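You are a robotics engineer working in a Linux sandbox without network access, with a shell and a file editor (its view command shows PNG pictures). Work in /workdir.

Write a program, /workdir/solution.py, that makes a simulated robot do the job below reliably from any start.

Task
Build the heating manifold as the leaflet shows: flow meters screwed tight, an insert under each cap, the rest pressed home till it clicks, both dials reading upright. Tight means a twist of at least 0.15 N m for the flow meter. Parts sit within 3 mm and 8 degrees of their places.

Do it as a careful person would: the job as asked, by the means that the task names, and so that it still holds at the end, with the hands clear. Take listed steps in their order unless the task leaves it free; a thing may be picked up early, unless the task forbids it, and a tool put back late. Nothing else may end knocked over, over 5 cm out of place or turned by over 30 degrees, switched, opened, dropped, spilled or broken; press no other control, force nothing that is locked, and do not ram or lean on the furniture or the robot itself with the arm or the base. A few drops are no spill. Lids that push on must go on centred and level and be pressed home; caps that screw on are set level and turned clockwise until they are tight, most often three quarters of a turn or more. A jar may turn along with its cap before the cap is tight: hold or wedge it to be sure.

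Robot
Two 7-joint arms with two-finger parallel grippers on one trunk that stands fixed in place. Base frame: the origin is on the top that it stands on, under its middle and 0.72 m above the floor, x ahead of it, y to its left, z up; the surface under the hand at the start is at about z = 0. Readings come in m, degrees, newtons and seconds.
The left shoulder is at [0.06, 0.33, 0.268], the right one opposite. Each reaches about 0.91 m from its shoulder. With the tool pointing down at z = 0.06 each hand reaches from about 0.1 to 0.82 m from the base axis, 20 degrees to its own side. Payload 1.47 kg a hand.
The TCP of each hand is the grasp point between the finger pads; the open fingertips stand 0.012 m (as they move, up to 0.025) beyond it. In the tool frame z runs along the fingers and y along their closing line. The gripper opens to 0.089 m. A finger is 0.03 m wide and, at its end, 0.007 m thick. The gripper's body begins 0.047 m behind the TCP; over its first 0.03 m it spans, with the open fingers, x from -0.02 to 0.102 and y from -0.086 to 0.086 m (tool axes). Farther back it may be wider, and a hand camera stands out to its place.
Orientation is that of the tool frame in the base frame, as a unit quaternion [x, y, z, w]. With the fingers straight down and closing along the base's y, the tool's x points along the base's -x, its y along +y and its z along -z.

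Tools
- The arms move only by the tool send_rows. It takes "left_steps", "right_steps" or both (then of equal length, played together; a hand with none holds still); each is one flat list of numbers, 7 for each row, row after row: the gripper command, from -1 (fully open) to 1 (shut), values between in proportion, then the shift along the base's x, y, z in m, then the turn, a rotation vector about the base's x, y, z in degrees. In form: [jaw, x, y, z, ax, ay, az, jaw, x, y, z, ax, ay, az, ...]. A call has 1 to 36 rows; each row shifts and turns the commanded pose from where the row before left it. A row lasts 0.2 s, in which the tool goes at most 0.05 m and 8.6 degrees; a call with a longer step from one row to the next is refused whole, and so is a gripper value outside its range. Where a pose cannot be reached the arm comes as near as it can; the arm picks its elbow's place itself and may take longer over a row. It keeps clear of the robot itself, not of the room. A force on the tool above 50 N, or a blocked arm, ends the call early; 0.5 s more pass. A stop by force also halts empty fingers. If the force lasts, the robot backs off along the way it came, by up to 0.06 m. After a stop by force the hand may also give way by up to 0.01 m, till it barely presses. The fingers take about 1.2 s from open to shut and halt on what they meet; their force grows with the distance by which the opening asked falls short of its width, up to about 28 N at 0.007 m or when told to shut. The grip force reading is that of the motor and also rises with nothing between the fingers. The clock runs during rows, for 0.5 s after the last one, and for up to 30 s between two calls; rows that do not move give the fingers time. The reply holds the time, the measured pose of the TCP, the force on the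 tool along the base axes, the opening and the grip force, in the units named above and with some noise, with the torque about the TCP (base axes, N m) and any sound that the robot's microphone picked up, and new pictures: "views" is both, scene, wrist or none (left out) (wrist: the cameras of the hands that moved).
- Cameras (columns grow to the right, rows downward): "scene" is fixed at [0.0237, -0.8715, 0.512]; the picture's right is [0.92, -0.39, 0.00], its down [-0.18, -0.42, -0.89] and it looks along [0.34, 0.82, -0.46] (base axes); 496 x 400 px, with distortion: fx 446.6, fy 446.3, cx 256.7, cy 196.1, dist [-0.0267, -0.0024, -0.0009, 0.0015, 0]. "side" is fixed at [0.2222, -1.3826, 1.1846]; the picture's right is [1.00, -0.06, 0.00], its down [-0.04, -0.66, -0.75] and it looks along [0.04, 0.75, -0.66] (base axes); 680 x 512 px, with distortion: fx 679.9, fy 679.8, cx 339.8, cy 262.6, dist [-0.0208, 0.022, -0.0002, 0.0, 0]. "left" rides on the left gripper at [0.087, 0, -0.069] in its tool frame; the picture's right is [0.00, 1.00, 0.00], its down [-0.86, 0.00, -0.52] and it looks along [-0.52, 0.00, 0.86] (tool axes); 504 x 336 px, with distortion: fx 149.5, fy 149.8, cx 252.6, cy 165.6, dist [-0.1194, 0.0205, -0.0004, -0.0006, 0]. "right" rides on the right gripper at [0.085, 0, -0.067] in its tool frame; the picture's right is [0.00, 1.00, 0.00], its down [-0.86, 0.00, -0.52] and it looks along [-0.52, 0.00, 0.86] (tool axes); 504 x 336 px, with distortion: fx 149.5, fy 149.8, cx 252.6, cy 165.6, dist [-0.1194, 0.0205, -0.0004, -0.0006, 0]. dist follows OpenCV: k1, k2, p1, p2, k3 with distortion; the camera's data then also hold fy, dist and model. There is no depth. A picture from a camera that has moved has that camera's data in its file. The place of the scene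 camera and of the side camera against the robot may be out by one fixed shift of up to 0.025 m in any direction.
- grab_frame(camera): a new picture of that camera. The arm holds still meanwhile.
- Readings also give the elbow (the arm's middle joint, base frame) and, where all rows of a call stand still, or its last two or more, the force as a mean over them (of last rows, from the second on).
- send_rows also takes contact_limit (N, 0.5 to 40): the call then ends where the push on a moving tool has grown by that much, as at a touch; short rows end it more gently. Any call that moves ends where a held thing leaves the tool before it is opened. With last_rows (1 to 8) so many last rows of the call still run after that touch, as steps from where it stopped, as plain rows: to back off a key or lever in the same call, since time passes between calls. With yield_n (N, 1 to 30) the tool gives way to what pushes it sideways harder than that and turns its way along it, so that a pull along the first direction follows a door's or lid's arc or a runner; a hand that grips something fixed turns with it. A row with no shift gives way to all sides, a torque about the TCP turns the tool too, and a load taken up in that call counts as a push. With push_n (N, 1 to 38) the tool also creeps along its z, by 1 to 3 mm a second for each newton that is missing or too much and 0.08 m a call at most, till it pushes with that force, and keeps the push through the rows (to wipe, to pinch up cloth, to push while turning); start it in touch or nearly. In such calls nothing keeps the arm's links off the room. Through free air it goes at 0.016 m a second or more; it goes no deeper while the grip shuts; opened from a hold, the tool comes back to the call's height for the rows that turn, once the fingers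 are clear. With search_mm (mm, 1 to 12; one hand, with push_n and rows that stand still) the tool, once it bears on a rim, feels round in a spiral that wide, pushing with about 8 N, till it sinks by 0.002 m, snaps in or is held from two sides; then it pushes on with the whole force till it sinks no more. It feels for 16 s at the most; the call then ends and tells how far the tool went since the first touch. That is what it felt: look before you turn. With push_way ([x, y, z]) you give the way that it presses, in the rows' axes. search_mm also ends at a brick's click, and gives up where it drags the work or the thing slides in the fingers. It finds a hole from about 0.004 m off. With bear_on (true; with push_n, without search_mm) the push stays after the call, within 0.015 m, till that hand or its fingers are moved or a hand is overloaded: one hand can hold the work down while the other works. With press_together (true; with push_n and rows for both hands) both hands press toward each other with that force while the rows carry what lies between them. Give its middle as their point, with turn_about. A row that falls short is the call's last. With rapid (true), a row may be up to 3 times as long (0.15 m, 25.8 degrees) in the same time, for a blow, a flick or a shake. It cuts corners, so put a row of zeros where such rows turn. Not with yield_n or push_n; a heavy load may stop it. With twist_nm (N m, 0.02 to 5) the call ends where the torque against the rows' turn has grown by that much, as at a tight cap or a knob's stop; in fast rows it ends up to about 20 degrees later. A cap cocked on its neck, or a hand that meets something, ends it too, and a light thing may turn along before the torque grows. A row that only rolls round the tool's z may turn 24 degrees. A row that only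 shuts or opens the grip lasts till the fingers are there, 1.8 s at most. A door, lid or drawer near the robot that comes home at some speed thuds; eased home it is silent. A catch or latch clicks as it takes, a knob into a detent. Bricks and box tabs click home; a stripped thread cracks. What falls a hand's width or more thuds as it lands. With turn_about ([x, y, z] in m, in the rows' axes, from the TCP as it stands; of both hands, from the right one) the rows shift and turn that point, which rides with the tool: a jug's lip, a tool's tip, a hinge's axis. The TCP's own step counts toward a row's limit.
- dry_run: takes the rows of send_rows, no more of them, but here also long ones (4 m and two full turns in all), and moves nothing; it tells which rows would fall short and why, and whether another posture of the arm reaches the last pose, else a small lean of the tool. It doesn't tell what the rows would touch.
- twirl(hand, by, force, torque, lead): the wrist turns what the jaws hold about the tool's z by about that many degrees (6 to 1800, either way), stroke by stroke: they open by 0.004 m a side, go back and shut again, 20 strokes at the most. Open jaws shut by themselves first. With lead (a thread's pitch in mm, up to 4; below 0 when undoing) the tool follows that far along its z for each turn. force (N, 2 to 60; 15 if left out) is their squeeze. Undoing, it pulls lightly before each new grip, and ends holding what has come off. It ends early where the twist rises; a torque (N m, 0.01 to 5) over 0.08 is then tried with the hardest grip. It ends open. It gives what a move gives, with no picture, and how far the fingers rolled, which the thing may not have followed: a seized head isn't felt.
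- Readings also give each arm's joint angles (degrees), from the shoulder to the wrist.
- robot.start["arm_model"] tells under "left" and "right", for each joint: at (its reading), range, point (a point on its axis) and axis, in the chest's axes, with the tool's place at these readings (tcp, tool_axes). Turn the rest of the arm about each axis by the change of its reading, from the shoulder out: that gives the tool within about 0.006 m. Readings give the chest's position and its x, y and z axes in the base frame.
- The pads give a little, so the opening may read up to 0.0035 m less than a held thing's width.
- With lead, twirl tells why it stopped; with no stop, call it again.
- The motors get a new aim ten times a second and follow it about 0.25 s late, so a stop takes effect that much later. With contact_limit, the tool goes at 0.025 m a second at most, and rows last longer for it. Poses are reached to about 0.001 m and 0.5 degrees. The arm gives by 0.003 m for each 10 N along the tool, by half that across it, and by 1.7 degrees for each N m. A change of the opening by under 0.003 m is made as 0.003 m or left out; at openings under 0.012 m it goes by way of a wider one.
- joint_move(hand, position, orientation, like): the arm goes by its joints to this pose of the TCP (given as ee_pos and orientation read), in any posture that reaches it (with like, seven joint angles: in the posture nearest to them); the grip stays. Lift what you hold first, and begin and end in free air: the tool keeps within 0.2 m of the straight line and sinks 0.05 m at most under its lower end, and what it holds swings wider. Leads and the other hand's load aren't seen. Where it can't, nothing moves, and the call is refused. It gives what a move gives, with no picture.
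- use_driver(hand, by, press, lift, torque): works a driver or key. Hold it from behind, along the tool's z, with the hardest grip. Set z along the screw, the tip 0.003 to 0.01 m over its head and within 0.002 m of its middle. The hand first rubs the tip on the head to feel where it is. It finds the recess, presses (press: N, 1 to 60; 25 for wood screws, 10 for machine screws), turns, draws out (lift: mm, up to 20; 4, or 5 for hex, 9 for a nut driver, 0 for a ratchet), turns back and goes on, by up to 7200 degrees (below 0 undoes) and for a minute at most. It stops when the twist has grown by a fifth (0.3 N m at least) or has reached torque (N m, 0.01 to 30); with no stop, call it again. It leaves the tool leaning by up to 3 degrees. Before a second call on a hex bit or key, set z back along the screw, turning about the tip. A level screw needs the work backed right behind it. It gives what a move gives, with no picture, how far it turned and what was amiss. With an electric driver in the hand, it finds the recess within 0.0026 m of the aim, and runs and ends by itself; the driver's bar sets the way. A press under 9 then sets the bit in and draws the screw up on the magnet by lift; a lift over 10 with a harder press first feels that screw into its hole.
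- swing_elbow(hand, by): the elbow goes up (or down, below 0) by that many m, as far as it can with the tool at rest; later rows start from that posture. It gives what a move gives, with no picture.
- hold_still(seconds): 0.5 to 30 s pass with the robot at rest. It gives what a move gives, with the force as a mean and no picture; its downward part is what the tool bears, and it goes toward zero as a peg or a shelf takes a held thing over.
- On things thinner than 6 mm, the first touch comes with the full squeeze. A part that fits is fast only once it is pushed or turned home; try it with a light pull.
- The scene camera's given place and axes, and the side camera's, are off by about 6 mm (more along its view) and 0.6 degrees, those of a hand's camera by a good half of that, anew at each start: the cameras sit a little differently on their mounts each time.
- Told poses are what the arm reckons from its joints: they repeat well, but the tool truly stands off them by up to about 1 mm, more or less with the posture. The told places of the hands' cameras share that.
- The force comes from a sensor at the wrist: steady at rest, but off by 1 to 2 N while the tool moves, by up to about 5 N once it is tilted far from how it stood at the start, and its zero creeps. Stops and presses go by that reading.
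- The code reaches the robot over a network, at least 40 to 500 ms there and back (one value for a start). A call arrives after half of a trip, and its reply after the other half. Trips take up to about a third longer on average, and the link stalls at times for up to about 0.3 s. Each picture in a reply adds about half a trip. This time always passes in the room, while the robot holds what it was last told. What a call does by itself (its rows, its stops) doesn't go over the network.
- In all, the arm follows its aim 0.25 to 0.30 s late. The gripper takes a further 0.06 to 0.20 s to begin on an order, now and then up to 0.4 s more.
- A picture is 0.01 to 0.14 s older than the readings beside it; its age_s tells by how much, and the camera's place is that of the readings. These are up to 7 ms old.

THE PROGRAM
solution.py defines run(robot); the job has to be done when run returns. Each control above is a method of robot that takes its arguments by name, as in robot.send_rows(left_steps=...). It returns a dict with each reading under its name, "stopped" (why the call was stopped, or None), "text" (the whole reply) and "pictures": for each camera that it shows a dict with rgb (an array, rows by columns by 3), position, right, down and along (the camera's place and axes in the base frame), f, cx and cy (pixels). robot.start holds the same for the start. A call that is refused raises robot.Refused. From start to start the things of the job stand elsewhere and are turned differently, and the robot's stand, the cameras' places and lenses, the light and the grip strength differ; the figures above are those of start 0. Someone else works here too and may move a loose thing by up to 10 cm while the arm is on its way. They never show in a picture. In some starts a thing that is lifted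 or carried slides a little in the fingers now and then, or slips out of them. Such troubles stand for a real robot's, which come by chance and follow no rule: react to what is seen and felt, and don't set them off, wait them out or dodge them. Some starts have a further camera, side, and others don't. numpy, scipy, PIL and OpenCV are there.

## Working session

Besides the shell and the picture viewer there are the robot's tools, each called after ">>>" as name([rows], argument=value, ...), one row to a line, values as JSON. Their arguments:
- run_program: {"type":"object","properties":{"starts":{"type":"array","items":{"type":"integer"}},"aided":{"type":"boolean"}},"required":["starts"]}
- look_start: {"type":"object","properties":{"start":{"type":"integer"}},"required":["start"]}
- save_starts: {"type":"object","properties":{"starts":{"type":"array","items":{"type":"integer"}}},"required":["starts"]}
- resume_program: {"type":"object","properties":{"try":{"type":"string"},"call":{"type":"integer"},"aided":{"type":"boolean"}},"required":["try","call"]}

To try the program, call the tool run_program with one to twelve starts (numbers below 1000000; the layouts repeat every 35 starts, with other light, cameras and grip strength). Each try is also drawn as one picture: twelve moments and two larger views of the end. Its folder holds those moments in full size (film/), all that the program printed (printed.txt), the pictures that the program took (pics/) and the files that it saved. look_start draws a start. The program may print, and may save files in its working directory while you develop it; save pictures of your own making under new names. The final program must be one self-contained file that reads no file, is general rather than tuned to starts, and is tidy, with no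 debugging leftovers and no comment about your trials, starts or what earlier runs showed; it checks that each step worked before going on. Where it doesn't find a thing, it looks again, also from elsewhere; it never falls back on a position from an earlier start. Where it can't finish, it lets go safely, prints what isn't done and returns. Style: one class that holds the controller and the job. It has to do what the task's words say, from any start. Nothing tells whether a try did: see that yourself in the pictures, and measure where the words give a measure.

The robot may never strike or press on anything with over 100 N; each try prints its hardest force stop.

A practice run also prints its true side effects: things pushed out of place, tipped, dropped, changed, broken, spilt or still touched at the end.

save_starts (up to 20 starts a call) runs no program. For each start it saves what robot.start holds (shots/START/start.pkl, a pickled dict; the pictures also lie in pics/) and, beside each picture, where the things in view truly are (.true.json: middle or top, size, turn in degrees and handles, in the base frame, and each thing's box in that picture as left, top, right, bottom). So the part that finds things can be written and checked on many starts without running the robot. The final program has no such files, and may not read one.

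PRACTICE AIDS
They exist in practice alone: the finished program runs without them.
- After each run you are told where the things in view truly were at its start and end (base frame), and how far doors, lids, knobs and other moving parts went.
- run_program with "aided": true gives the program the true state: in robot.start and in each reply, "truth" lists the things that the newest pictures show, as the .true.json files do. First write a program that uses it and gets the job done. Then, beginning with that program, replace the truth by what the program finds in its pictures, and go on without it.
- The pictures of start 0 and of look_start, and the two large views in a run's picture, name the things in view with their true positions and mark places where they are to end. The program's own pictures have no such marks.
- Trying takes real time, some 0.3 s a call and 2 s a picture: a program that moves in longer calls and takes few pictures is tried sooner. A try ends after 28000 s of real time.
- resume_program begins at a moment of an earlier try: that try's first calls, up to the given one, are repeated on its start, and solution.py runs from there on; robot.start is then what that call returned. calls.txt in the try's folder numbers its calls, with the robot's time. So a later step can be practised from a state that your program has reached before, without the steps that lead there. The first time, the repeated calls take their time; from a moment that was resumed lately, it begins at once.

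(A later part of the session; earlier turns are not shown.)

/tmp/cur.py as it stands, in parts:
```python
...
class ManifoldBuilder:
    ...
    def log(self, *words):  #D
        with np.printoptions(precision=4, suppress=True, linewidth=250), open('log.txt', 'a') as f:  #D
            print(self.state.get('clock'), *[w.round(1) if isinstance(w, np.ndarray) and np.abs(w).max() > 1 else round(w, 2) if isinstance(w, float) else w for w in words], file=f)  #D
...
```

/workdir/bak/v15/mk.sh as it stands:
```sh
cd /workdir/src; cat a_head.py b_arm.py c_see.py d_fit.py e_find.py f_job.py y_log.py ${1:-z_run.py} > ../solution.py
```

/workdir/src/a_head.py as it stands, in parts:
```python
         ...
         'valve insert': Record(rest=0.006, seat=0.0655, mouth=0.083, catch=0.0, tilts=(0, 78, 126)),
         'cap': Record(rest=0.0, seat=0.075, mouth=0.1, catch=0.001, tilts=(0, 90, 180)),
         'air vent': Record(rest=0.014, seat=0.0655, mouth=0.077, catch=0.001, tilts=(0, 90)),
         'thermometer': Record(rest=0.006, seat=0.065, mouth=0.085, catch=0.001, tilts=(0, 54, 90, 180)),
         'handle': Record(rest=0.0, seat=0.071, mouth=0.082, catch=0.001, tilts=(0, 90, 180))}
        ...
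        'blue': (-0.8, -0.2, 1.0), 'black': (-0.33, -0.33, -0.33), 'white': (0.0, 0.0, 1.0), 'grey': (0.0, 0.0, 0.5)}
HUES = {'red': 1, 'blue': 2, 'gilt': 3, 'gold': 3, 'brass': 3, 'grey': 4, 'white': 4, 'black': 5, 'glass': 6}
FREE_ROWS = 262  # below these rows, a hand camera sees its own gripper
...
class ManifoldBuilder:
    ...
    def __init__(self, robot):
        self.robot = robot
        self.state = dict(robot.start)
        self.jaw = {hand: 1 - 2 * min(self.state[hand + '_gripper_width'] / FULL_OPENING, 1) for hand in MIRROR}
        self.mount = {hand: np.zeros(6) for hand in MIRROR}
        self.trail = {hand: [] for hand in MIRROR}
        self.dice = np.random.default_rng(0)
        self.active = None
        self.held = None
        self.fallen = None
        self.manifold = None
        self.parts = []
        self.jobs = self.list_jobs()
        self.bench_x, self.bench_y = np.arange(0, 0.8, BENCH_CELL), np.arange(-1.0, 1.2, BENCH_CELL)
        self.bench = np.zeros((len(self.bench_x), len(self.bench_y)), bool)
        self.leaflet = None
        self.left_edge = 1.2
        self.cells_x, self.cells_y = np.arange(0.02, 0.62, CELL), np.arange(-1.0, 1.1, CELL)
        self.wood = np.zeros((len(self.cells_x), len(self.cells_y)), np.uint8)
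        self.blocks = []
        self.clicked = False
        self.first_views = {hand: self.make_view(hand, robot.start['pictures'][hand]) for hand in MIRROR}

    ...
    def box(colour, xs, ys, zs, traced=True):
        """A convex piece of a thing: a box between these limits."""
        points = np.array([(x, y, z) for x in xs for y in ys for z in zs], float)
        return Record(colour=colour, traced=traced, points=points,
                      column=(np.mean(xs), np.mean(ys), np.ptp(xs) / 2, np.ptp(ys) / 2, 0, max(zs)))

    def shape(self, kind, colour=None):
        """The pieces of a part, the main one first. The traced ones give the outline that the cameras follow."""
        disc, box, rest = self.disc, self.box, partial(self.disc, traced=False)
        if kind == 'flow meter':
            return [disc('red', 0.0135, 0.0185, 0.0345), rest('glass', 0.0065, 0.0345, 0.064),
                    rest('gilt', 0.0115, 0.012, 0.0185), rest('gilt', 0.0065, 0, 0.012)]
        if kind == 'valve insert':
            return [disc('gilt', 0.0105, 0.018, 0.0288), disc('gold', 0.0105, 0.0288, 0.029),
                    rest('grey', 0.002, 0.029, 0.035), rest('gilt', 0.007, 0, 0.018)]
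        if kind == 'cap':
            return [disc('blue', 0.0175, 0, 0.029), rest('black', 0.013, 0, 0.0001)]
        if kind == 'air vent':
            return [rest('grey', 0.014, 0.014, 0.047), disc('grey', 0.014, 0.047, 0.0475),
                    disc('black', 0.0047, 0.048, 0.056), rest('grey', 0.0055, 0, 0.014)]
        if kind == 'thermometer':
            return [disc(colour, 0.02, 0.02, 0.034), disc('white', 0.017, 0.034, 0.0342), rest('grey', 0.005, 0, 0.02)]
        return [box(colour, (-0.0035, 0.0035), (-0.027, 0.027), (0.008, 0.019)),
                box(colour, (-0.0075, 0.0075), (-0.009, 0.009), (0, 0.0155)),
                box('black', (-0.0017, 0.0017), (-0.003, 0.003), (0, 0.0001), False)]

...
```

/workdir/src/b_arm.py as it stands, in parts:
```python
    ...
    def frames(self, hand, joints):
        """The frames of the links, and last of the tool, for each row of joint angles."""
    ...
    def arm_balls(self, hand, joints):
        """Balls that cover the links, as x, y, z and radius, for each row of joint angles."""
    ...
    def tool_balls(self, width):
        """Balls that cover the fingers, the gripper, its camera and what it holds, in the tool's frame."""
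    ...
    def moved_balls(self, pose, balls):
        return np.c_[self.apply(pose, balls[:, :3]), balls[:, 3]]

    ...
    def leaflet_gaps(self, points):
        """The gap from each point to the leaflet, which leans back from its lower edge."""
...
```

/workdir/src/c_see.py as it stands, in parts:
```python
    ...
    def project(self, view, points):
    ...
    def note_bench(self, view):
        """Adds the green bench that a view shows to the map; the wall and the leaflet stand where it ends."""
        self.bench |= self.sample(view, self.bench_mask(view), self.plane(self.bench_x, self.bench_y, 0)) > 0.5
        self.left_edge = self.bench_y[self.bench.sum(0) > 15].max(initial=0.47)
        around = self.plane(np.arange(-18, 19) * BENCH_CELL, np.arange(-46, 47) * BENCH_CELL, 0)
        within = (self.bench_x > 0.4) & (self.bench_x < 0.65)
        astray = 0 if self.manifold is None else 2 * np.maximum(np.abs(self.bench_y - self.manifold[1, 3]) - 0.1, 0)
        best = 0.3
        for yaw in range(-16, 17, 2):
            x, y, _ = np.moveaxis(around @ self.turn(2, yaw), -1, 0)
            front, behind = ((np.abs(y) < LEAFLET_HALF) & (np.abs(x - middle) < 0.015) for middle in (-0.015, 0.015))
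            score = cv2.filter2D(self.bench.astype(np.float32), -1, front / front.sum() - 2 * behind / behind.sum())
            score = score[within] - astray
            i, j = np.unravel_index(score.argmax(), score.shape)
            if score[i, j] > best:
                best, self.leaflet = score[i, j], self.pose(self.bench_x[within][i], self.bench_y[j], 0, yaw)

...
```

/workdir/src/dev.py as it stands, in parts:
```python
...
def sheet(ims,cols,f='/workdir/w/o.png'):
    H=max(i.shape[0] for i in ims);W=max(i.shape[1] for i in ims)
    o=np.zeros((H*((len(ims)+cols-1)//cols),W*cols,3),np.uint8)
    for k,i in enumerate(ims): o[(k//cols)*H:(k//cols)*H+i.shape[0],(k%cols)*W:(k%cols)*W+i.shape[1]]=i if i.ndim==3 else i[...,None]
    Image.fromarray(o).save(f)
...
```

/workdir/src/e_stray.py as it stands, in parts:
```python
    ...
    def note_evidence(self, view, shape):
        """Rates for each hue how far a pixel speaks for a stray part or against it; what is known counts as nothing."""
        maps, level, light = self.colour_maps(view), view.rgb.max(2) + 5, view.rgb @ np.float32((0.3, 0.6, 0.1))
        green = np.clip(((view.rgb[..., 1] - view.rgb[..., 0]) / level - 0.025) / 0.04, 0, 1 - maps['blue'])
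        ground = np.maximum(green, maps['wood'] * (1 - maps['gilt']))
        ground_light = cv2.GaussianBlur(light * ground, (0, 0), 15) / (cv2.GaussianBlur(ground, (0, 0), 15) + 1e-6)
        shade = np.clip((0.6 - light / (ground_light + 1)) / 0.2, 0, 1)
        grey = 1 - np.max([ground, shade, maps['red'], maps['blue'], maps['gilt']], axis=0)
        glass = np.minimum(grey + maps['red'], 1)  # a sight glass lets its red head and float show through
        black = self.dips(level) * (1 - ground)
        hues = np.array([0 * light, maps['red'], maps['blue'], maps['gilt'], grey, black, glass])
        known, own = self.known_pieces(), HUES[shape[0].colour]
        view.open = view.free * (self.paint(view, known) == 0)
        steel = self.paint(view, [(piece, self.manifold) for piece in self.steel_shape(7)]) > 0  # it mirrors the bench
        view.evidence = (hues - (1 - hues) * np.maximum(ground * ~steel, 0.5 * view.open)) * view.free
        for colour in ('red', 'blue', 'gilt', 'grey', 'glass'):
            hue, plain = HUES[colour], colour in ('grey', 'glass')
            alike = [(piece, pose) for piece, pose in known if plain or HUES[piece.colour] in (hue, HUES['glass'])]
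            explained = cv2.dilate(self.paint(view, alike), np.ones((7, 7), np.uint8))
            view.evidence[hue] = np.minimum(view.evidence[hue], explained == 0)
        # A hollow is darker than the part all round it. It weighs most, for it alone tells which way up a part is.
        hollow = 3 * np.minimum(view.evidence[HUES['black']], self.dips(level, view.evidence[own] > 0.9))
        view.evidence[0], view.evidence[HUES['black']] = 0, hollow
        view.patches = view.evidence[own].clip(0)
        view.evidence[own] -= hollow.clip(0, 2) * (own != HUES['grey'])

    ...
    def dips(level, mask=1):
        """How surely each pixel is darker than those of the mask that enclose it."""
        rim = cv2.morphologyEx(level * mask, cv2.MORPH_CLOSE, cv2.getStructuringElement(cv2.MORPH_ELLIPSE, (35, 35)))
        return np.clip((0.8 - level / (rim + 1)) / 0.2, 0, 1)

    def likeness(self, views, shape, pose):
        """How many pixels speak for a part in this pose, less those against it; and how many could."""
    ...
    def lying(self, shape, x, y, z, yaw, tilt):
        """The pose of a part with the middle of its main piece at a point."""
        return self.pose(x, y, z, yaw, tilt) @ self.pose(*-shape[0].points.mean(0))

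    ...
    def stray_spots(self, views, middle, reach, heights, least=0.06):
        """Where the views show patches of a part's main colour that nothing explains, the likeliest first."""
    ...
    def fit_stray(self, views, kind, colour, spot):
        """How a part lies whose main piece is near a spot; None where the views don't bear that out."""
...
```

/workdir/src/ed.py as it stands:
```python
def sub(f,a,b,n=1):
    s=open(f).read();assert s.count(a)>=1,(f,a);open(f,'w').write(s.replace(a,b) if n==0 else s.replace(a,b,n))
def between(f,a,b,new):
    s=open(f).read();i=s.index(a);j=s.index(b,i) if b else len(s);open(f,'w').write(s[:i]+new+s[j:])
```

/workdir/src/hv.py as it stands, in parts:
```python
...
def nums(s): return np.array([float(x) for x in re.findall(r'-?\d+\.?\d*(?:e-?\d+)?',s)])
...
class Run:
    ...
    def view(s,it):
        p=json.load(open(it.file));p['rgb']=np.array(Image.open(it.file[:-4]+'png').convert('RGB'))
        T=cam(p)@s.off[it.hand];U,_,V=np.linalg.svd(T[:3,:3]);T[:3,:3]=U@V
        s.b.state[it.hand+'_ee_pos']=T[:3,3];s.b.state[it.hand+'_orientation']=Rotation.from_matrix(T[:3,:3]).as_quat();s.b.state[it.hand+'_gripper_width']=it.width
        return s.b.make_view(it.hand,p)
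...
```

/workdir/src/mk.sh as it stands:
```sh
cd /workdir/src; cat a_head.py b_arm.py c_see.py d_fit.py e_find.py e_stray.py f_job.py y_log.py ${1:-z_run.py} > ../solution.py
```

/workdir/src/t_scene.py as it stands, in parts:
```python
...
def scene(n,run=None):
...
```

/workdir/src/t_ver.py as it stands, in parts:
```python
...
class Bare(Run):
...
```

```bash
cd /workdir/src; L=../runs/041_start5/log.txt; awk '$1>1690 && $1<1701' $L | cut -c1-250; awk '$1>1603 && $1<1610' $L | cut -c1-250; awk '$1>1849 && $1<1856' $L | cut -c1-250; echo; grep -n "def travel" -B62 -A40 b_arm.py
```

```text
1690.9     joint_move r [ 0.3836 -0.2974  0.1246] [  4 -19   2 154   0  44  95] 2.0 F [0.1, 0.9, -0.5] w 0.0492 {'stops so far': '1, the hardest at 50 N'}
1690.9 view right
1690.9 stray thermometer [ 0.3876 -0.318   0.02  ] [333.7  90. ] 1306 [ 0.3876 -0.318   0.02  ] [333.7  90. ] 1306 0.74
1690.9 truth FOUND red thermometer err [-1.4 -0.6  0. ] yaw -116.3 66.0 tilt 90
1690.9 RESCUE right 90 0 (180, -30, 0, 0.008) 94 [ 0.3821 -0.313   0.    ] [ -5.1   9.4   0.  130.2  10.5  69.   15. ]
1696.1     joint_move r [ 0.3955 -0.3211  0.0891] [ -2   9  -4 130  12  69  14] 4.0 F [0.1, 0.8, -0.1] w 0.0492 {'stops so far': '1, the hardest at 50 N'}
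1699.3     send_rows r [ 0.3951 -0.3225  0.042 ] [ -5  16   0 131  12  62  13]  F [0.7, 1.0, 0.2] w 0.0492 {'stopped': "the force on the tool changed by as much as was asked; the commanded pose now lies on the row's line, as far along as the tool got
1699.3 MISSED
1700.9     send_rows r [ 0.3941 -0.3211  0.0891] [ -5   9   0 130  11  69  14]  F [0.0, 0.6, -0.3] w 0.0492 {'stops so far': '1, the hardest at 50 N'}
1605.4     joint_move r [ 0.4009 -0.3131  0.0829] [   5   -9   -2  154    0   35 -147] 2.0 F [0.2, 0.9, -0.4] w 0.0492 {'stops so far': '1, the hardest at 50 N'}
1608.2     send_rows r [ 0.4015 -0.3135  0.0494] [   5   -3   -2  155   -1   27 -147]  F [0.1, 0.9, -0.4] w 0.0492 {'stopped': "the force on the tool changed by as much as was asked; the commanded pose now lies on the row's line, as far along as the 
1608.2 MISSED
1609.5     send_rows r [ 0.3997 -0.3129  0.0837] [   5  -10   -3  155    0   35 -147]  F [0.3, 0.8, -0.3] w 0.0492 {'stops so far': '1, the hardest at 50 N'}
1851.2     joint_move r [ 0.3884 -0.3183  0.0917] [  1 -13   1 156   0  37  32] 1.0 F [0.1, 0.8, -0.7] w 0.0525 {'stops so far': '1, the hardest at 50 N'}
1854.3     send_rows r [ 0.3885 -0.318   0.0506] [  1  -5   1 158   0  28  32]  F [-0.5, -0.1, 1.2] w 0.0507 {'stopped': "the force on the tool changed by as much as was asked; the commanded pose now lies on the row's line, as far along as the tool g
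1854.3 MISSED
1855.8     send_rows r [ 0.388  -0.3166  0.0918] [  1 -13   1 156   0  37  32]  F [0.1, 0.7, -0.6] w 0.0507 {'stops so far': '1, the hardest at 50 N'}

197-        """Takes the tool in straight lines through poses near by, and tells whether it got to the last one."""
198-        steps, now = [], self.tool(hand)
199-        for pose in poses:
200-            shift, twist = self.difference(now, pose)
201-            count = int(np.ceil(max(np.linalg.norm(shift) / step, np.linalg.norm(twist) / 4, 1)))
202-            steps += [np.r_[shift, twist] / count] * count
203-            now = pose
204-        for first in range(0, len(steps), 36):
205-            if self.rows(hand, steps[first:first + 36], **options)['stopped']:
206-                return False
207-        if exact and not self.alike(self.tool(hand), now, 0.0008, 0.8):
208-            return self.glide(hand, [now], step, **options)
209-        return self.alike(self.tool(hand), now, 0.003, 2)
210-
211-    def bear(self, hand, force, idle):
212-        """Steps the tool so that it presses straight down with this force; idle is the reading with no touch."""
213-        axes = self.tool(hand)[:3, :3]
214-        step = -axes @ (GIVE * ((force * UP - self.force(hand) + idle) @ axes))
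215-        self.rows(hand, [np.r_[step / 2, 0, 0, 0]] * 2 + [np.zeros(6)] * 2)
216-
217-    def way_is_free(self, hand, first, last, room, tool, margin):
218-        """Whether the joints can run evenly from one posture to another."""
219-        path = np.linspace(first, last, int(np.clip(np.abs(last - first).max() / 3, 8, 40)))
220-        points = self.frames(hand, path)[-1][:, :3, 3]
221-        stray = np.linalg.norm(points - np.linspace(points[0], points[-1], len(points)), axis=1)
222-        if stray.max() > 0.18 or points[:, 2].min() < min(points[0, 2], points[-1, 2]) - 0.04:
223-            return False
224-        gaps = self.clearance(hand, path, room, tool)
225-        away = np.minimum(np.linalg.norm(points - points[0], axis=1), np.linalg.norm(points - points[-1], axis=1))
226-        needed = np.minimum(min(gaps[0], gaps[-1], 0.01) - 0.002 + 8 * margin * away, margin)
227-        return bool(np.all(gaps > needed) and gaps.min() > min(gaps[0] - 0.002, 0))
228-
229-    def waypoints(self, hand, start, goal):
230-        """Postures that a way may lead through: raised ones, ones with the elbow opened, and the last ones visited."""
231-        nodes = [(start + goal) / 2 - (0, by, 0, 0, 0, -by, 0) for by in (15, 35)]
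232-        for joints in (start, goal):
233-            pose = self.frames(hand, joints)[-1][0]
234-            nodes += [self.posture_near(hand, self.shifted(pose, lift * UP), joints) for lift in (0.06, 0.13)]
235-            nodes += [joints - (0, by, 0, 0, 0, -by, 0) for by in (12, 30)]
236-            nodes += [np.r_[joints[0] + joints[2], -25, 0, elbow, joints[4], wrist, joints[6]]
237-                      for elbow, wrist in ((60, 60), (115, 85), (115, 20 if abs(joints[4]) < 90 else -20))]
238-        return [PARKED] + self.trail[hand][-3:] + [joints for joints in nodes if joints is not None]
239-
240-    @staticmethod
241-    def first_leg(nodes, is_free):
242-        """Where the shortest way from node 0 to node 1 leads first; None where there is no way."""
243-        queue, done = [(0.0, [0])], set()
244-        while queue:
245-            cost, way = heapq.heappop(queue)
246-            if way[-1] in done or len(way) > 1 and not is_free(*way[-2:]):
247-                continue
248-            if way[-1] == 1:
249-                return way[1]
250-            done.add(way[-1])
251-            for i in set(range(len(nodes))) - done:
252-                first, last = nodes[way[-1]], nodes[i]
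253-                # The wrist can't turn over while it is bent far, or while the elbow is folded.
254-                folded = max(np.max([first[[3, 5]], last[[3, 5]]] - np.array([140, 100])), 0)
255-                folded *= abs(first[4] - last[4]) > 45
256-                heapq.heappush(queue, (cost + 40 + np.linalg.norm(last - first) + 20 * folded, way + [i]))
257-        return None
258-
259:    def travel(self, hand, goal, pose=None):
260-        """Takes an arm through free air to a posture, and tells whether it got there."""
261-        room, tool = self.room(hand), self.carried_balls(hand)
262-        tool = np.r_[tool[:FINGER_BALLS:3], tool[FINGER_BALLS:]]
263-        nodes, checked, tried, margins = [self.joints(hand), goal], {}, [], [0.025, 0.025, 0.015, 0.008]
264-
265-        def is_free(i, j):
266-            key = (nodes[i].tobytes(), j, margins[0])
267-            if key not in checked:
268-                checked[key] = self.way_is_free(hand, nodes[i], nodes[j], room, tool, margins[0])
269-            spent = any(j == to and (j > 1 or np.array_equal(start, nodes[i])) for start, to in tried)
270-            return checked[key] and not spent
271-
272-        def add(postures):
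273-            postures = np.clip(postures, LOWEST + 2, HIGHEST - 2)
274-            nodes.extend(postures[self.clearance(hand, postures, room, tool) > 0.003])
275-
276-        add(self.waypoints(hand, *nodes))
277-        while margins and len(tried) < 16 and sum(to == 1 for _, to in tried) < 3:
278-            to = self.first_leg(nodes, is_free)
279-            if to is None:
280-                margins.pop(0)
281-                add(np.repeat([nodes[0], goal, (nodes[0] + goal) / 2], 10, 0)
282-                    + self.dice.normal((0, -10, 0, 0, 0, 10, 0), (15, 12, 5, 15, 15, 20, 25), (30, 7)))
283-                continue
284-            tried.append((nodes[0], to))
285-            aim = pose if to == 1 and pose is not None else self.frames(hand, nodes[to])[-1][0]
286-            try:
287-                reply = self.call('joint_move', hand=hand, position=aim[:3, 3].tolist(), like=nodes[to].tolist(),
288-                                  orientation=Rotation.from_matrix(aim[:3, :3]).as_quat().tolist())
289-            except self.robot.Refused:
290-                self.log('REFUSED', nodes[0], nodes[to])  #D
291-                continue
292-            self.trail[hand].append(nodes[0])
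293-            if reply['stopped'] or to == 1:
294-                return not reply['stopped']
295-            nodes[0] = self.joints(hand)
296-        self.log('NO WAY', hand, self.joints(hand), goal)  #D
297-        return False
298-
299-    def park(self, hand):
```

```bash
cd /workdir/src; sed -n 135,160p b_arm.py; sed -n 299,312p b_arm.py; grep -n "1586.0" ../runs/041_start5/log.txt | cut -c1-500; grep -n "1586\|1582" ../runs/041_start5/calls.txt | cut -c1-400 | head; grep -rhn -i "wall" *.py | head
```

```text
    def gaps(self, room, balls, bases=True):
        """The gap from each ball (rows) to each thing in the room."""
        balls = balls.reshape(-1, 4)
        x, y, z, radius = balls.T[:, :, None]
        things = self.column_gaps(np.r_[room.columns, BASES] if bases else room.columns, balls[:, :3])
        ox, oy, oz, size = room.balls.T
        other_arm = (np.sqrt((x - ox) ** 2 + (y - oy) ** 2 + (z - oz) ** 2) - size).min(1, keepdims=True) - 0.015
        return np.c_[things, z, self.left_edge - y - 0.3 * radius, self.leaflet_gaps(balls[:, :3]), other_arm] - radius

    def carried_balls(self, hand):
        balls = self.tool_balls(self.opening(hand))
        if self.held is not None and hand == self.active:
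            balls = np.r_[balls, self.part_balls(self.held, self.held.hold)]
        return balls

    def clearance(self, hand, joints, room, tool):
        """The least gap between the room and an arm, for each row of joint angles."""
        poses = self.frames(hand, joints)[-1]
        arm = self.arm_balls(hand, joints)
        gripper = np.array([self.moved_balls(pose, tool) for pose in poses])
        return np.min([self.gaps(room, balls, bases).reshape(len(poses), -1).min(1)
                       for balls, bases in ((arm[:, :12], False), (arm[:, 12:], True), (gripper, True))], axis=0)

    # ---------------------------------------------------------------- moving

    @staticmethod
    def park(self, hand):
        """Takes an arm to its parking place, rising a little where it finds no way; tells whether it got there."""
        for _ in range(4):
            if np.abs(self.joints(hand) - PARKED).max() < 25 or self.travel(hand, PARKED):
                return True
            self.glide(hand, [self.shifted(self.tool(hand), 0.04 * UP)], contact_limit=6)
        return False

    def take_over(self, hand):
        """Parks the other arm, so that this one has the bench to itself."""
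        if not self.park(self.other(hand)):
            raise RuntimeError(f'the {self.other(hand)} arm found no way to its parking place')
        self.active = hand

1014:1586.0     joint_move l [0.703  0.0191 0.4881] [ 17  26   3  57  24  61 -18] 25.0 F [-0.2, -0.3, 0.5] w 0.05 {'stopped': 'stopped (left hand): the force on the tool passed its limit at 50 N (the readings are from after the stop)', 'stops so far': '1, the hardest at 50 N', 'stopped (left hand)': 'the force on the tool passed its limit at 50 N (the readings are from after the stop)'}
679:679 1582.4 s send_rows
680:680 1586.0 s joint_move
55:        """Adds the green bench that a view shows to the map; the wall and the leaflet stand where it ends."""
```

View /workdir/runs/041_start5/film.png

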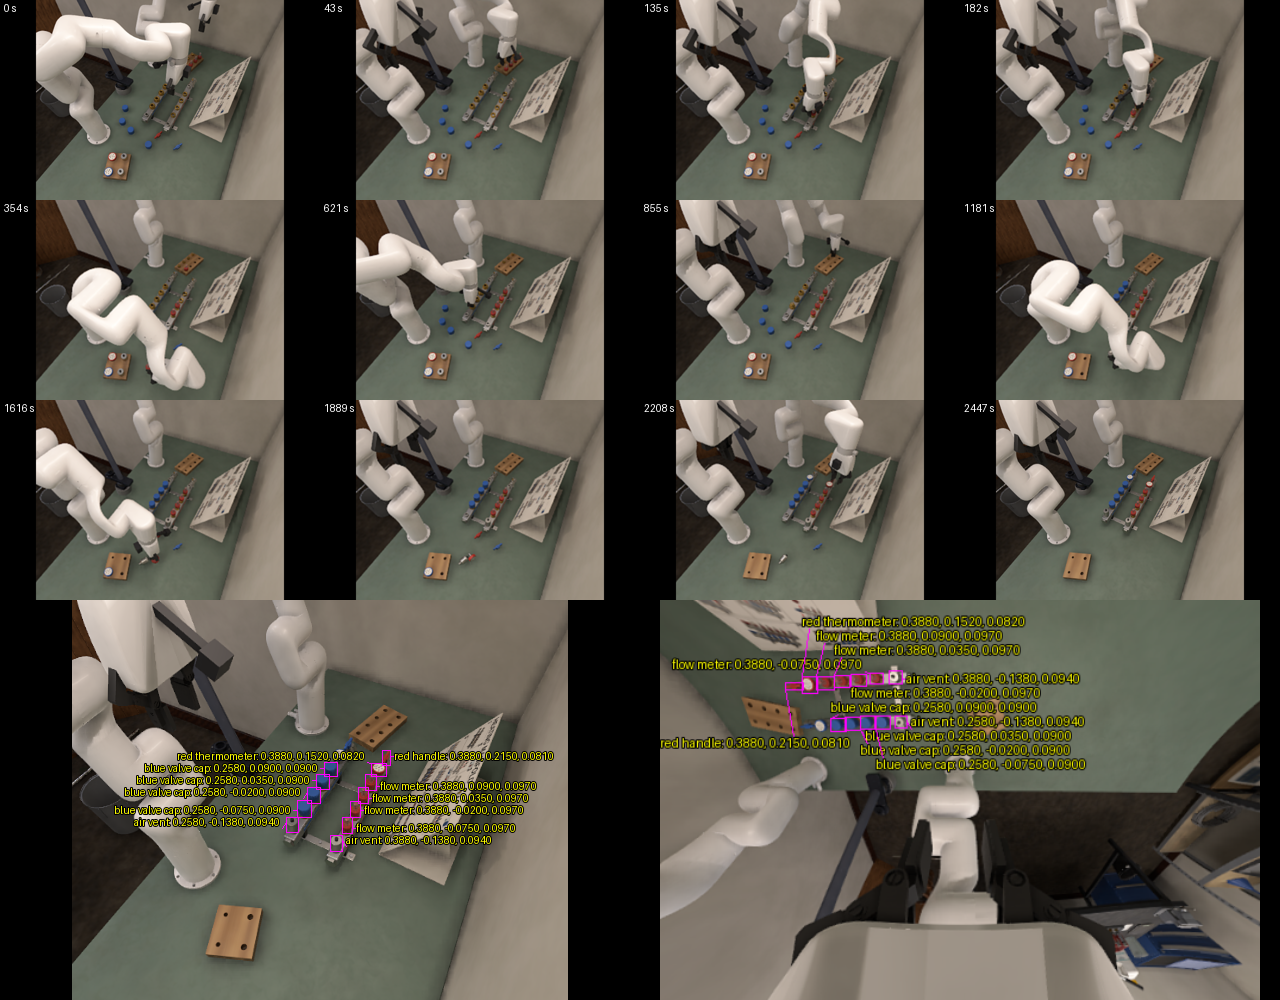

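```bash
cd /workdir/src; sh mk.sh; cat > t_wall.py <<'E'
from t_ver import *
ims=[]
for d in sorted(glob.glob('/workdir/runs/03[234]_*'),key=lambda d:int(d.split('start')[1])):
    r=Bare(d);b=r.b;b.log=lambda *w:None;out=[]
    for v in b.first_views.values(): b.note_bench(v)
    out.append(b.bench_x[b.bench.sum(1)>15].max())
    for it in r.items[:8]: b.note_bench(r.view(it))
    out.append(b.bench_x[b.bench.sum(1)>15].max())
    for it in r.items[8:40:3]: b.note_bench(r.view(it))
    out.append(b.bench_x[b.bench.sum(1)>15].max())
    print(r.n,np.round(out,3),b.leaflet[:2,3].round(2),round(b.left_edge,2));ims.append(np.dstack([b.bench[::-1,::-1].astype(np.uint8)*255]*3))
sheet(ims[:12],3)
E
python t_wall.py
```

```text
98 [0.755 0.755 0.755] [0.53 0.11] 0.8
99 [0.745 0.745 0.745] [0.45 0.26] 0.88
100 [0.75  0.755 0.755] [0.48 0.25] 0.88
101 [0.76 0.76 0.76] [0.5  0.32] 0.98
102 [0.75 0.75 0.75] [0.5  0.16] 0.88
103 [0.745 0.745 0.745] [ 0.5 -0.1] 0.6
104 [0.74 0.74 0.74] [0.5  0.21] 0.88
106 [0.745 0.745 0.745] [ 0.49 -0.14] 0.59
107 [0.755 0.755 0.755] [0.5  0.01] 0.58
108 [0.75 0.75 0.75] [0.48 0.2 ] 0.88
109 [0.745 0.745 0.745] [0.52 0.31] 0.98
110 [0.74  0.745 0.745] [0.5  0.14] 0.68
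111 [0.74 0.74 0.74] [ 0.52 -0.09] 0.58
112 [0.745 0.745 0.745] [ 0.48 -0.  ] 0.63
113 [0.76 0.76 0.76] [0.54 0.21] 0.88
114 [0.78 0.78 0.78] [0.54 0.36] 0.99
115 [0.75 0.75 0.75] [0.46 0.14] 0.69
116 [0.785 0.785 0.785] [0.48 0.33] 0.89
117 [0.75 0.75 0.75] [0.48 0.08] 0.68
118 [0.75 0.75 0.75] [0.47 0.35] 0.98
119 [0.745 0.745 0.745] [0.48 0.44] 0.98
120 [0.75 0.75 0.75] [0.5  0.44] 1.0
121 [0.74 0.74 0.74] [0.46 0.39] 0.98
122 [0.75 0.75 0.75] [0.52 0.02] 0.79
123 [0.76 0.76 0.76] [ 0.48 -0.2 ] 0.52
124 [0.74  0.745 0.745] [0.46 0.18] 0.88
125 [0.76 0.76 0.76] [ 0.48 -0.1 ] 0.59
126 [0.755 0.755 0.755] [0.45 0.19] 0.78
127 [0.76 0.76 0.76] [ 0.52 -0.09] 0.63
128 [0.755 0.755 0.755] [ 0.53 -0.13] 0.58
129 [0.745 0.745 0.745] [ 0.51 -0.18] 0.58
130 [0.77 0.77 0.77] [0.51 0.25] 0.88
131 [0.745 0.745 0.745] [ 0.51 -0.23] 0.5
132 [0.73  0.745 0.745] [ 0.45 -0.06] 0.68
```

View /workdir/w/o.png

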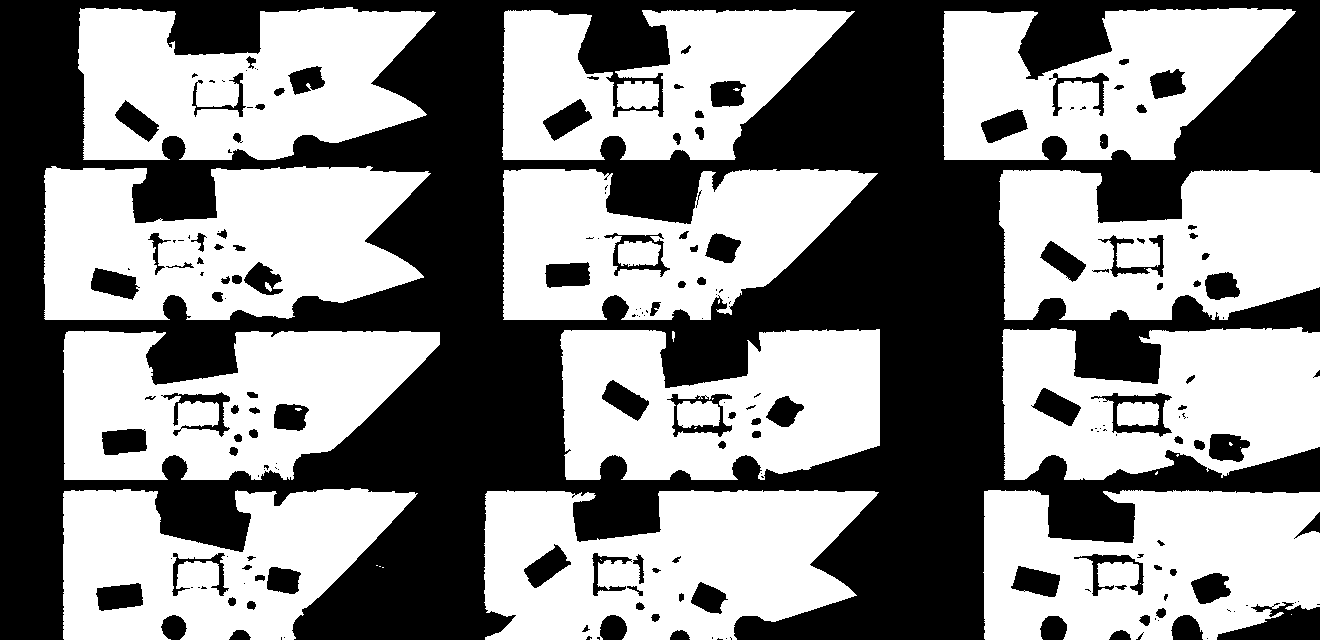

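```bash
cd /workdir/src; python - <<'E'
from ed import sub,between
sub('a_head.py','''        self.left_edge = 1.2
''','''        self.left_edge = self.far_edge = 1.2
''')
sub('c_see.py','''the wall and the leaflet stand where it ends."""''','''the walls and the leaflet stand where it ends."""''')
sub('c_see.py','''.max(initial=0.47)
''','''.max(initial=0.47)
        self.far_edge = self.bench_x[self.bench.sum(1) > 15].max(initial=0.7) - 0.04
''')
sub('b_arm.py','''        return np.c_[things, z, self.left_edge - y - 0.3 * radius, self.leaflet_gaps(balls[:, :3]), other_arm] - radius
''','''        walls = np.minimum(self.left_edge - y, self.far_edge - x) - 0.3 * radius
        return np.c_[things, z, walls, self.leaflet_gaps(balls[:, :3]), other_arm] - radius
''')
E
sh mk.sh; cat > t_w2.py <<'E'
from t_scene import *
r,b=scene(5)
def reachx(h,qs):
    tool=b.tool_balls(0.06)[::3];P=b.frames(h,qs)[-1]
    B=np.concatenate([np.array([b.moved_balls(p,tool) for p in P]),b.arm_balls(h,qs)],1)
    return (B[...,0]+B[...,3]).max()
print('hit',reachx('left',np.array([[17,26,3,57,24,61,-18.]])))
for d in sorted(glob.glob('/workdir/runs/0[234]*/log.txt')):
    last={};xs=[]
    for l in open(d):
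        t=l.split()
        if len(t)>3 and t[2] in('l','r') and ' w ' in l:
            h={'l':'left','r':'right'}[t[2]];q=nums(re.findall(r'\[(.*?)\]',l)[1])
            if t[1]=='joint_move' and h in last: xs.append((round(reachx(h,np.linspace(last[h],q,10)),3),float(t[0])))
            last[h]=q
    if xs: xs.sort();print(d.split('/')[3],len(xs),[(float(a),c) for a,c in xs[-3:]],sum(x>0.67 for x,_ in xs))
E
python t_w2.py | tail -45
```

```text
020_start0 5 [(0.342, 25.2), (0.358, 6.5), (0.358, 12.6)] 0
021_start1 528 [(0.597, 162.2), (0.606, 758.0), (0.654, 842.0)] 0
021_start17 449 [(0.619, 2279.5), (0.648, 2246.3), (0.668, 2249.2)] 0
021_start18 474 [(0.674, 1921.5), (0.697, 1931.3), (0.709, 2187.0)] 5
021_start4 317 [(0.684, 807.8), (0.691, 805.6), (0.692, 1728.3)] 4
021_start8 288 [(0.644, 1826.6), (0.673, 1789.1), (0.676, 1799.4)] 2
022_start83 83 [(0.551, 1095.4), (0.588, 1108.3), (0.591, 1097.2)] 0
022_start84 305 [(0.643, 1414.0), (0.643, 1417.9), (0.652, 1419.9)] 0
022_start85 80 [(0.594, 988.5), (0.598, 976.2), (0.598, 986.2)] 0
022_start86 75 [(0.538, 735.4), (0.54, 989.6), (0.541, 1002.7)] 0
022_start88 76 [(0.562, 937.0), (0.575, 28.2), (0.58, 26.0)] 0
022_start89 78 [(0.574, 1092.1), (0.578, 1088.5), (0.582, 1083.7)] 0
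022_start90 75 [(0.592, 164.2), (0.6, 46.8), (0.601, 58.3)] 0
022_start91 76 [(0.541, 906.5), (0.547, 943.5), (0.549, 866.5)] 0
022_start92 88 [(0.545, 203.6), (0.553, 1018.9), (0.598, 46.7)] 0
022_start94 78 [(0.537, 880.7), (0.542, 288.6), (0.564, 919.6)] 0
022_start95 85 [(0.579, 805.6), (0.582, 945.2), (0.612, 457.7)] 0
022_start96 81 [(0.539, 1069.8), (0.54, 1055.0), (0.559, 1026.8)] 0
023_start12 216 [(0.617, 137.0), (0.633, 538.8), (0.634, 554.0)] 0
024_start4 72 [(0.617, 191.2), (0.618, 175.4), (0.619, 110.2)] 0
025_start95 22 [(0.457, 58.0), (0.457, 61.1), (0.495, 22.6)] 0
026_start95 45 [(0.586, 62.1), (0.612, 96.0), (0.619, 90.7)] 0
027_start37 96 [(0.573, 587.6), (0.579, 1107.4), (0.58, 163.2)] 0
027_start57 91 [(0.558, 204.5), (0.568, 65.2), (0.57, 193.7)] 0
027_start67 85 [(0.54, 997.7), (0.544, 882.6), (0.556, 759.7)] 0
027_start74 89 [(0.553, 1088.2), (0.556, 173.8), (0.613, 1064.5)] 0
027_start84 352 [(0.642, 1330.4), (0.654, 97.7), (0.676, 101.1)] 1
028_start57 104 [(0.539, 1174.6), (0.552, 189.2), (0.568, 64.1)] 0
028_start84 90 [(0.616, 1032.1), (0.619, 1060.1), (0.621, 1034.0)] 0
028_start97 75 [(0.567, 803.0), (0.599, 933.0), (0.62, 935.9)] 0
031_start57 44 [(0.526, 179.6), (0.579, 140.6), (0.579, 161.6)] 0
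035_start127 82 [(0.564, 194.1), (0.576, 183.9), (0.6, 44.3)] 0
037_start127 43 [(0.624, 773.5), (0.625, 684.0), (0.626, 766.2)] 0
038_start13 625 [(0.65, 1591.6), (0.663, 1122.5), (0.663, 1125.2)] 0
038_start28 229 [(0.607, 273.9), (0.61, 886.7), (0.615, 889.6)] 0
038_start3 408 [(0.651, 1376.0), (0.677, 607.8), (0.678, 599.0)] 2
038_start33 109 [(0.57, 832.2), (0.616, 591.4), (0.618, 602.1)] 0
038_start8 225 [(0.637, 1204.7), (0.643, 1284.1), (0.653, 1281.6)] 0
039_start13 288 [(0.649, 738.0), (0.65, 1136.5), (0.654, 1332.3)] 0
039_start3 239 [(0.642, 1087.6), (0.655, 891.4), (0.655, 1084.7)] 0
040_start22 467 [(0.644, 718.2), (0.644, 1714.5), (0.649, 709.8)] 0
040_start28 376 [(0.605, 514.0), (0.605, 786.5), (0.621, 1361.6)] 0
040_start3 201 [(0.681, 981.6), (0.687, 972.4), (0.689, 973.6)] 3
041_start28 200 [(0.622, 1202.2), (0.65, 817.1), (0.652, 809.0)] 0
041_start5 410 [(0.68, 353.8), (0.75, 1586.0), (0.75, 1588.5)] 3
```

```bash
cd /workdir/src; cat > t_5.py <<'E'
from t_ver import *
r=Bare('/workdir/runs/041_start5');b=r.b;b.log=lambda *w:None;b.active='right'
R=Run('041_start5');
for a,c in zip(r.items,R.items): a.width=c.width;a.clock=c.clock
for it in r.items[:8]: b.note_bench(r.view(it))
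for job in b.jobs: job.seat=b.manifold@job.seat
for j in b.jobs[:13]:
    b.parts.append(Record(kind=j.kind,colour=j.colour,shape=b.shape(j.kind,j.colour),pose=j.seat,fitted=True,astray=False,tilt=0,failures=[]))
b.log=lambda *w:print(*w) if w[0]=='stray' else None
sh=b.shape('air vent');ims=[]
for t0,t1,c in((1156,1163,(0.266,-0.227,0.014)),(1188,1195,(0.3828,-0.3115,0.03))):
    V=[r.view(it) for it in r.items if t0<it.clock<t1]
    for v in V: b.note_evidence(v,sh)
    for v in V:
        u=b.project(v,c).astype(int);M=np.float32([[2.5,0,-(u[0]-45)*2.5],[0,2.5,-(u[1]-45)*2.5]])
        ims.append(cv2.warpAffine(v.rgb.astype(np.uint8),M,(225,225)))
        for hue in('grey','black'): ims.append(np.dstack([cv2.warpAffine((127+100*v.evidence[HUES[hue]]).clip(0,255).astype(np.uint8),M,(225,225))]*3))
    for m in b.stray_spots(V,np.array(c),0.06,np.arange(0.01,0.11,0.008)):
        b.fit_stray(V,'air vent',None,m);break
    if t0<1160:
        for yaw in(93,273): print(yaw,max((b.likeness(V,sh,b.lying(sh,0.266+dx,-0.227+dy,0.014,yaw,90)),dx,dy) for dx in np.arange(-.004,.005,.001) for dy in np.arange(-.005,.005,.001)))
sheet(ims,6)
E
python t_5.py
```

```text
stray air vent [ 0.2652 -0.2297  0.014 ] [271.2468  90.    ] 674 [ 0.2652 -0.2297  0.014 ] [271.2468  90.    ] 674 0.3606643299500083
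93 ((np.float64(651.2139317609924), np.float64(1831.3)), np.float64(-0.001), np.float64(-0.001))
273 ((np.float64(674.8528914171836), np.float64(1859.9)), np.float64(-0.001), np.float64(-0.001))
stray air vent [ 0.3828 -0.3117  0.0305] [330.   0.] 331 [ 0.3828 -0.3117  0.0305] [330.   0.] 331 0.1867065514041041
```

View /workdir/w/o.png

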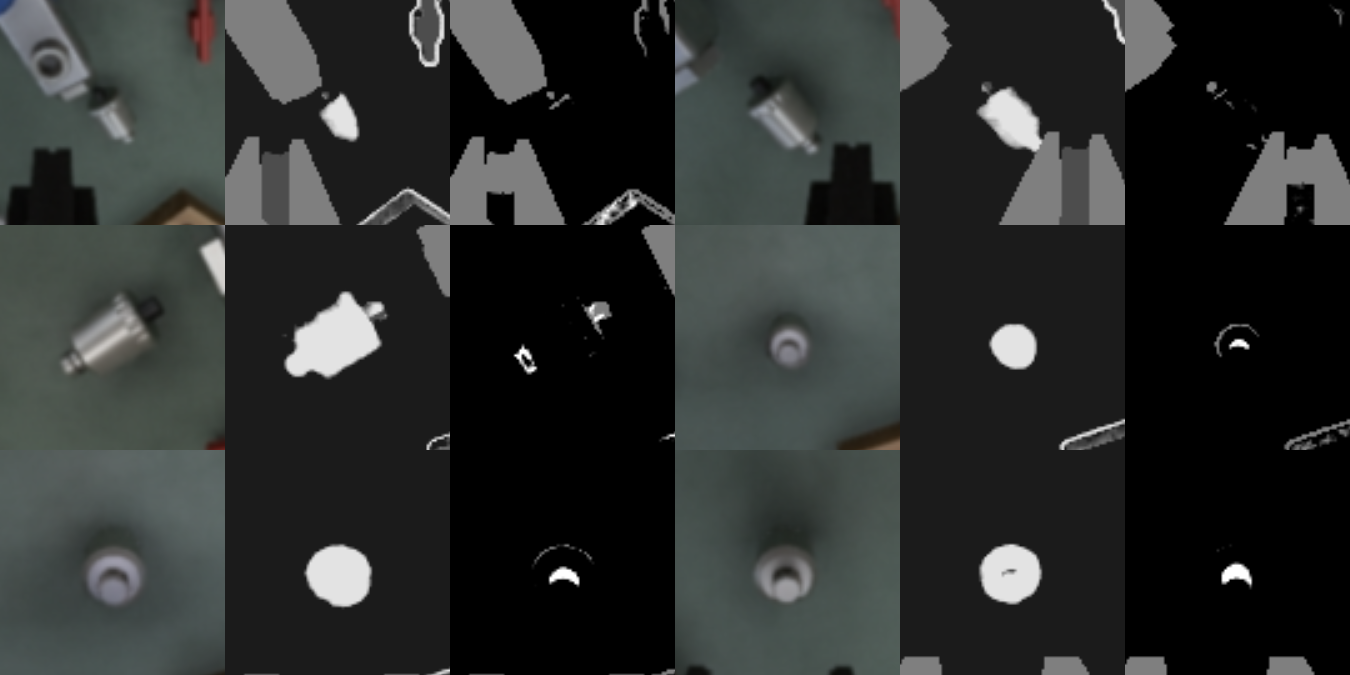

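```bash
cd /workdir/src; grep -n "'black'" *.py | grep -v "^t_\|^z_\|^t[0-9]"; python t_st.py 2 3 14 15 27 28 41 42; python - <<'E'
from ed import sub,between
sub('a_head.py',"catch=0.001, tilts=(0, 90)),\n         'thermometer'","catch=0.001, tilts=(0, 90, 180)),\n         'thermometer'")
sub('a_head.py',"rest('black', 0.013, 0, 0.0001)","rest('hollow', 0.013, 0, 0.0001)")
sub('a_head.py',"box('black', (-0.0017","box('hollow', (-0.0017")
sub('a_head.py',"""HUES = {'red': 1, 'blue': 2, 'gilt': 3, 'gold': 3, 'brass': 3, 'grey': 4, 'white': 4, 'black': 5, 'glass': 6}""",
"""HUES = {'red': 1, 'blue': 2, 'gilt': 3, 'gold': 3, 'brass': 3, 'grey': 4, 'white': 4, 'hollow': 5, 'glass': 6,
        'black': 7}""")
sub('e_stray.py',"""        black = self.dips(level) * (1 - ground)
        hues = np.array([0 * light, maps['red'], maps['blue'], maps['gilt'], grey, black, glass])
""","""        dip = self.dips(level) * (1 - ground)
        black = np.clip((0.8 - light / (ground_light + 1)) / 0.25, 0, 1 - ground)
        hues = np.array([0 * light, maps['red'], maps['blue'], maps['gilt'], grey, dip, glass, black])
""")
sub('e_stray.py',"""        # A hollow is darker than the part all round it. It weighs most, for it alone tells which way up a part is.
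        hollow = 3 * np.minimum(view.evidence[HUES['black']], self.dips(level, view.evidence[own] > 0.9))
        view.evidence[0], view.evidence[HUES['black']] = 0, hollow
""","""        # A hollow is darker than the part all round it. It and a black knob weigh most: they tell which way is up.
        hollow = 3 * np.minimum(view.evidence[HUES['hollow']], self.dips(level, view.evidence[own] > 0.9))
        view.evidence[0], view.evidence[HUES['hollow']] = 0, hollow
        view.evidence[HUES['black']] *= 3
""")
E
sh mk.sh; sed -i "s/for hue in('grey','black')/for hue in('grey','black')/" t_5.py;  python t_st.py 2 3 14 15 27 28 41 42; python t_5.py
```

```text
a_head.py:82:        'blue': (-0.8, -0.2, 1.0), 'black': (-0.33, -0.33, -0.33), 'white': (0.0, 0.0, 1.0), 'grey': (0.0, 0.0, 0.5)}
a_head.py:83:HUES = {'red': 1, 'blue': 2, 'gilt': 3, 'gold': 3, 'brass': 3, 'grey': 4, 'white': 4, 'black': 5, 'glass': 6}
a_head.py:205:            return [disc('blue', 0.0175, 0, 0.029), rest('black', 0.013, 0, 0.0001)]
a_head.py:208:                    disc('black', 0.0047, 0.048, 0.056), rest('grey', 0.0055, 0, 0.014)]
a_head.py:213:                box('black', (-0.0017, 0.0017), (-0.003, 0.003), (0, 0.0001), False)]
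e_stray.py:46:        hollow = 3 * np.minimum(view.evidence[HUES['black']], self.dips(level, view.evidence[own] > 0.9))
e_stray.py:47:        view.evidence[0], view.evidence[HUES['black']] = 0, hollow
2 air v *0.7 0.1 0.1|*0.8 0.1 0.1 :: tilt 90/90 err [ 1  1 -1] sh 0.55 odd 1.00 2nd 0.01
3 air v *0.7 0.2|*0.7 0.2 0.2 :: tilt 90/90 err [ 1  0 -1] sh 0.52 odd 1.00 2nd -0.27
14 air v *0.7 0.1 0.1|*0.8 0.2 :: tilt 90/90 err [ 0  0 -1] sh 0.58 odd 1.03 2nd -0.08
15 air v 0.7 *0.6 0.4|0.8 *0.7 0.4 :: tilt 90/90 err [0 2 0] sh 0.58 odd 1.03 2nd -0.05
27 air v *0.7 0.1 0.1|0.8 *0.6 0.1 :: tilt 90/90 err [ 1  0 -1] sh 0.66 odd 1.00 2nd -0.13
28 air v 0.7 *0.4|0.8 *0.5 0.3 :: tilt 90/90 err [0 0 0] sh 0.38 odd 1.01 2nd 0.07
41 air v *0.7 0.1 0.1|*0.8 0.1 :: tilt 90/90 err [ 2  0 -1] sh 0.60 odd 1.03 2nd 0.17
42 air v 0.1 0.1 0.1|0.4 *0.3 0.1 :: tilt 90/90 err [ 3  1 -1] sh 0.49 odd 1.00 2nd -0.75
2 air v *0.7 0.1 0.1|*0.8 0.1 0.1 :: tilt 90/90 err [ 1  1 -1] sh 0.59 odd 1.00 2nd 0.63
3 air v *0.7 0.2|*0.7 0.2 0.2 :: tilt 90/90 err [ 1  0 -1] sh 0.53 odd 1.00 2nd 0.37
14 air v *0.7 0.1 0.1|*0.8 0.2 :: tilt 90/90 err [ 0  0 -1] sh 0.58 odd 1.04 2nd 0.47
15 air v 0.7 *0.6 0.4|0.8 *0.7 0.4 :: tilt 90/90 err [0 2 0] sh 0.60 odd 1.04 2nd 0.32
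27 air v *0.7 0.1 0.1|0.8 *0.6 0.1 :: tilt 90/90 err [ 1  0 -1] sh 0.70 odd 1.00 2nd 0.41
28 air v 0.7 *0.4|0.8 *0.5 0.3 :: tilt 90/90 err [-1 -1  0] sh 0.38 odd 1.03 2nd 0.61
41 air v *0.7 0.1 0.1|*0.8 0.1 :: tilt 90/90 err [ 2  0 -1] sh 0.68 odd 1.04 2nd 0.50
42 air v 0.1 0.1 0.1|0.4 *0.3 0.1 :: tilt 90/90 err [ 3  0 -1] sh 0.53 odd 1.00 2nd -0.13
stray air vent [ 0.2651 -0.2269  0.014 ] [90.8414 90.    ] 770 [ 0.2651 -0.2269  0.014 ] [90.8414 90.    ] 770 0.41816970161411776
93 ((np.float64(762.6550399479434), np.float64(1846.8)), np.float64(-0.001), np.float64(0.0))
273 ((np.float64(671.0874295749209), np.float64(1860.1)), np.float64(-0.001), np.float64(-0.003))
stray air vent [ 0.3802 -0.3117  0.0255] [366.3117 180.    ] 701 [ 0.3802 -0.3117  0.0255] [366.3117 180.    ] 701 0.4193625201023301
```

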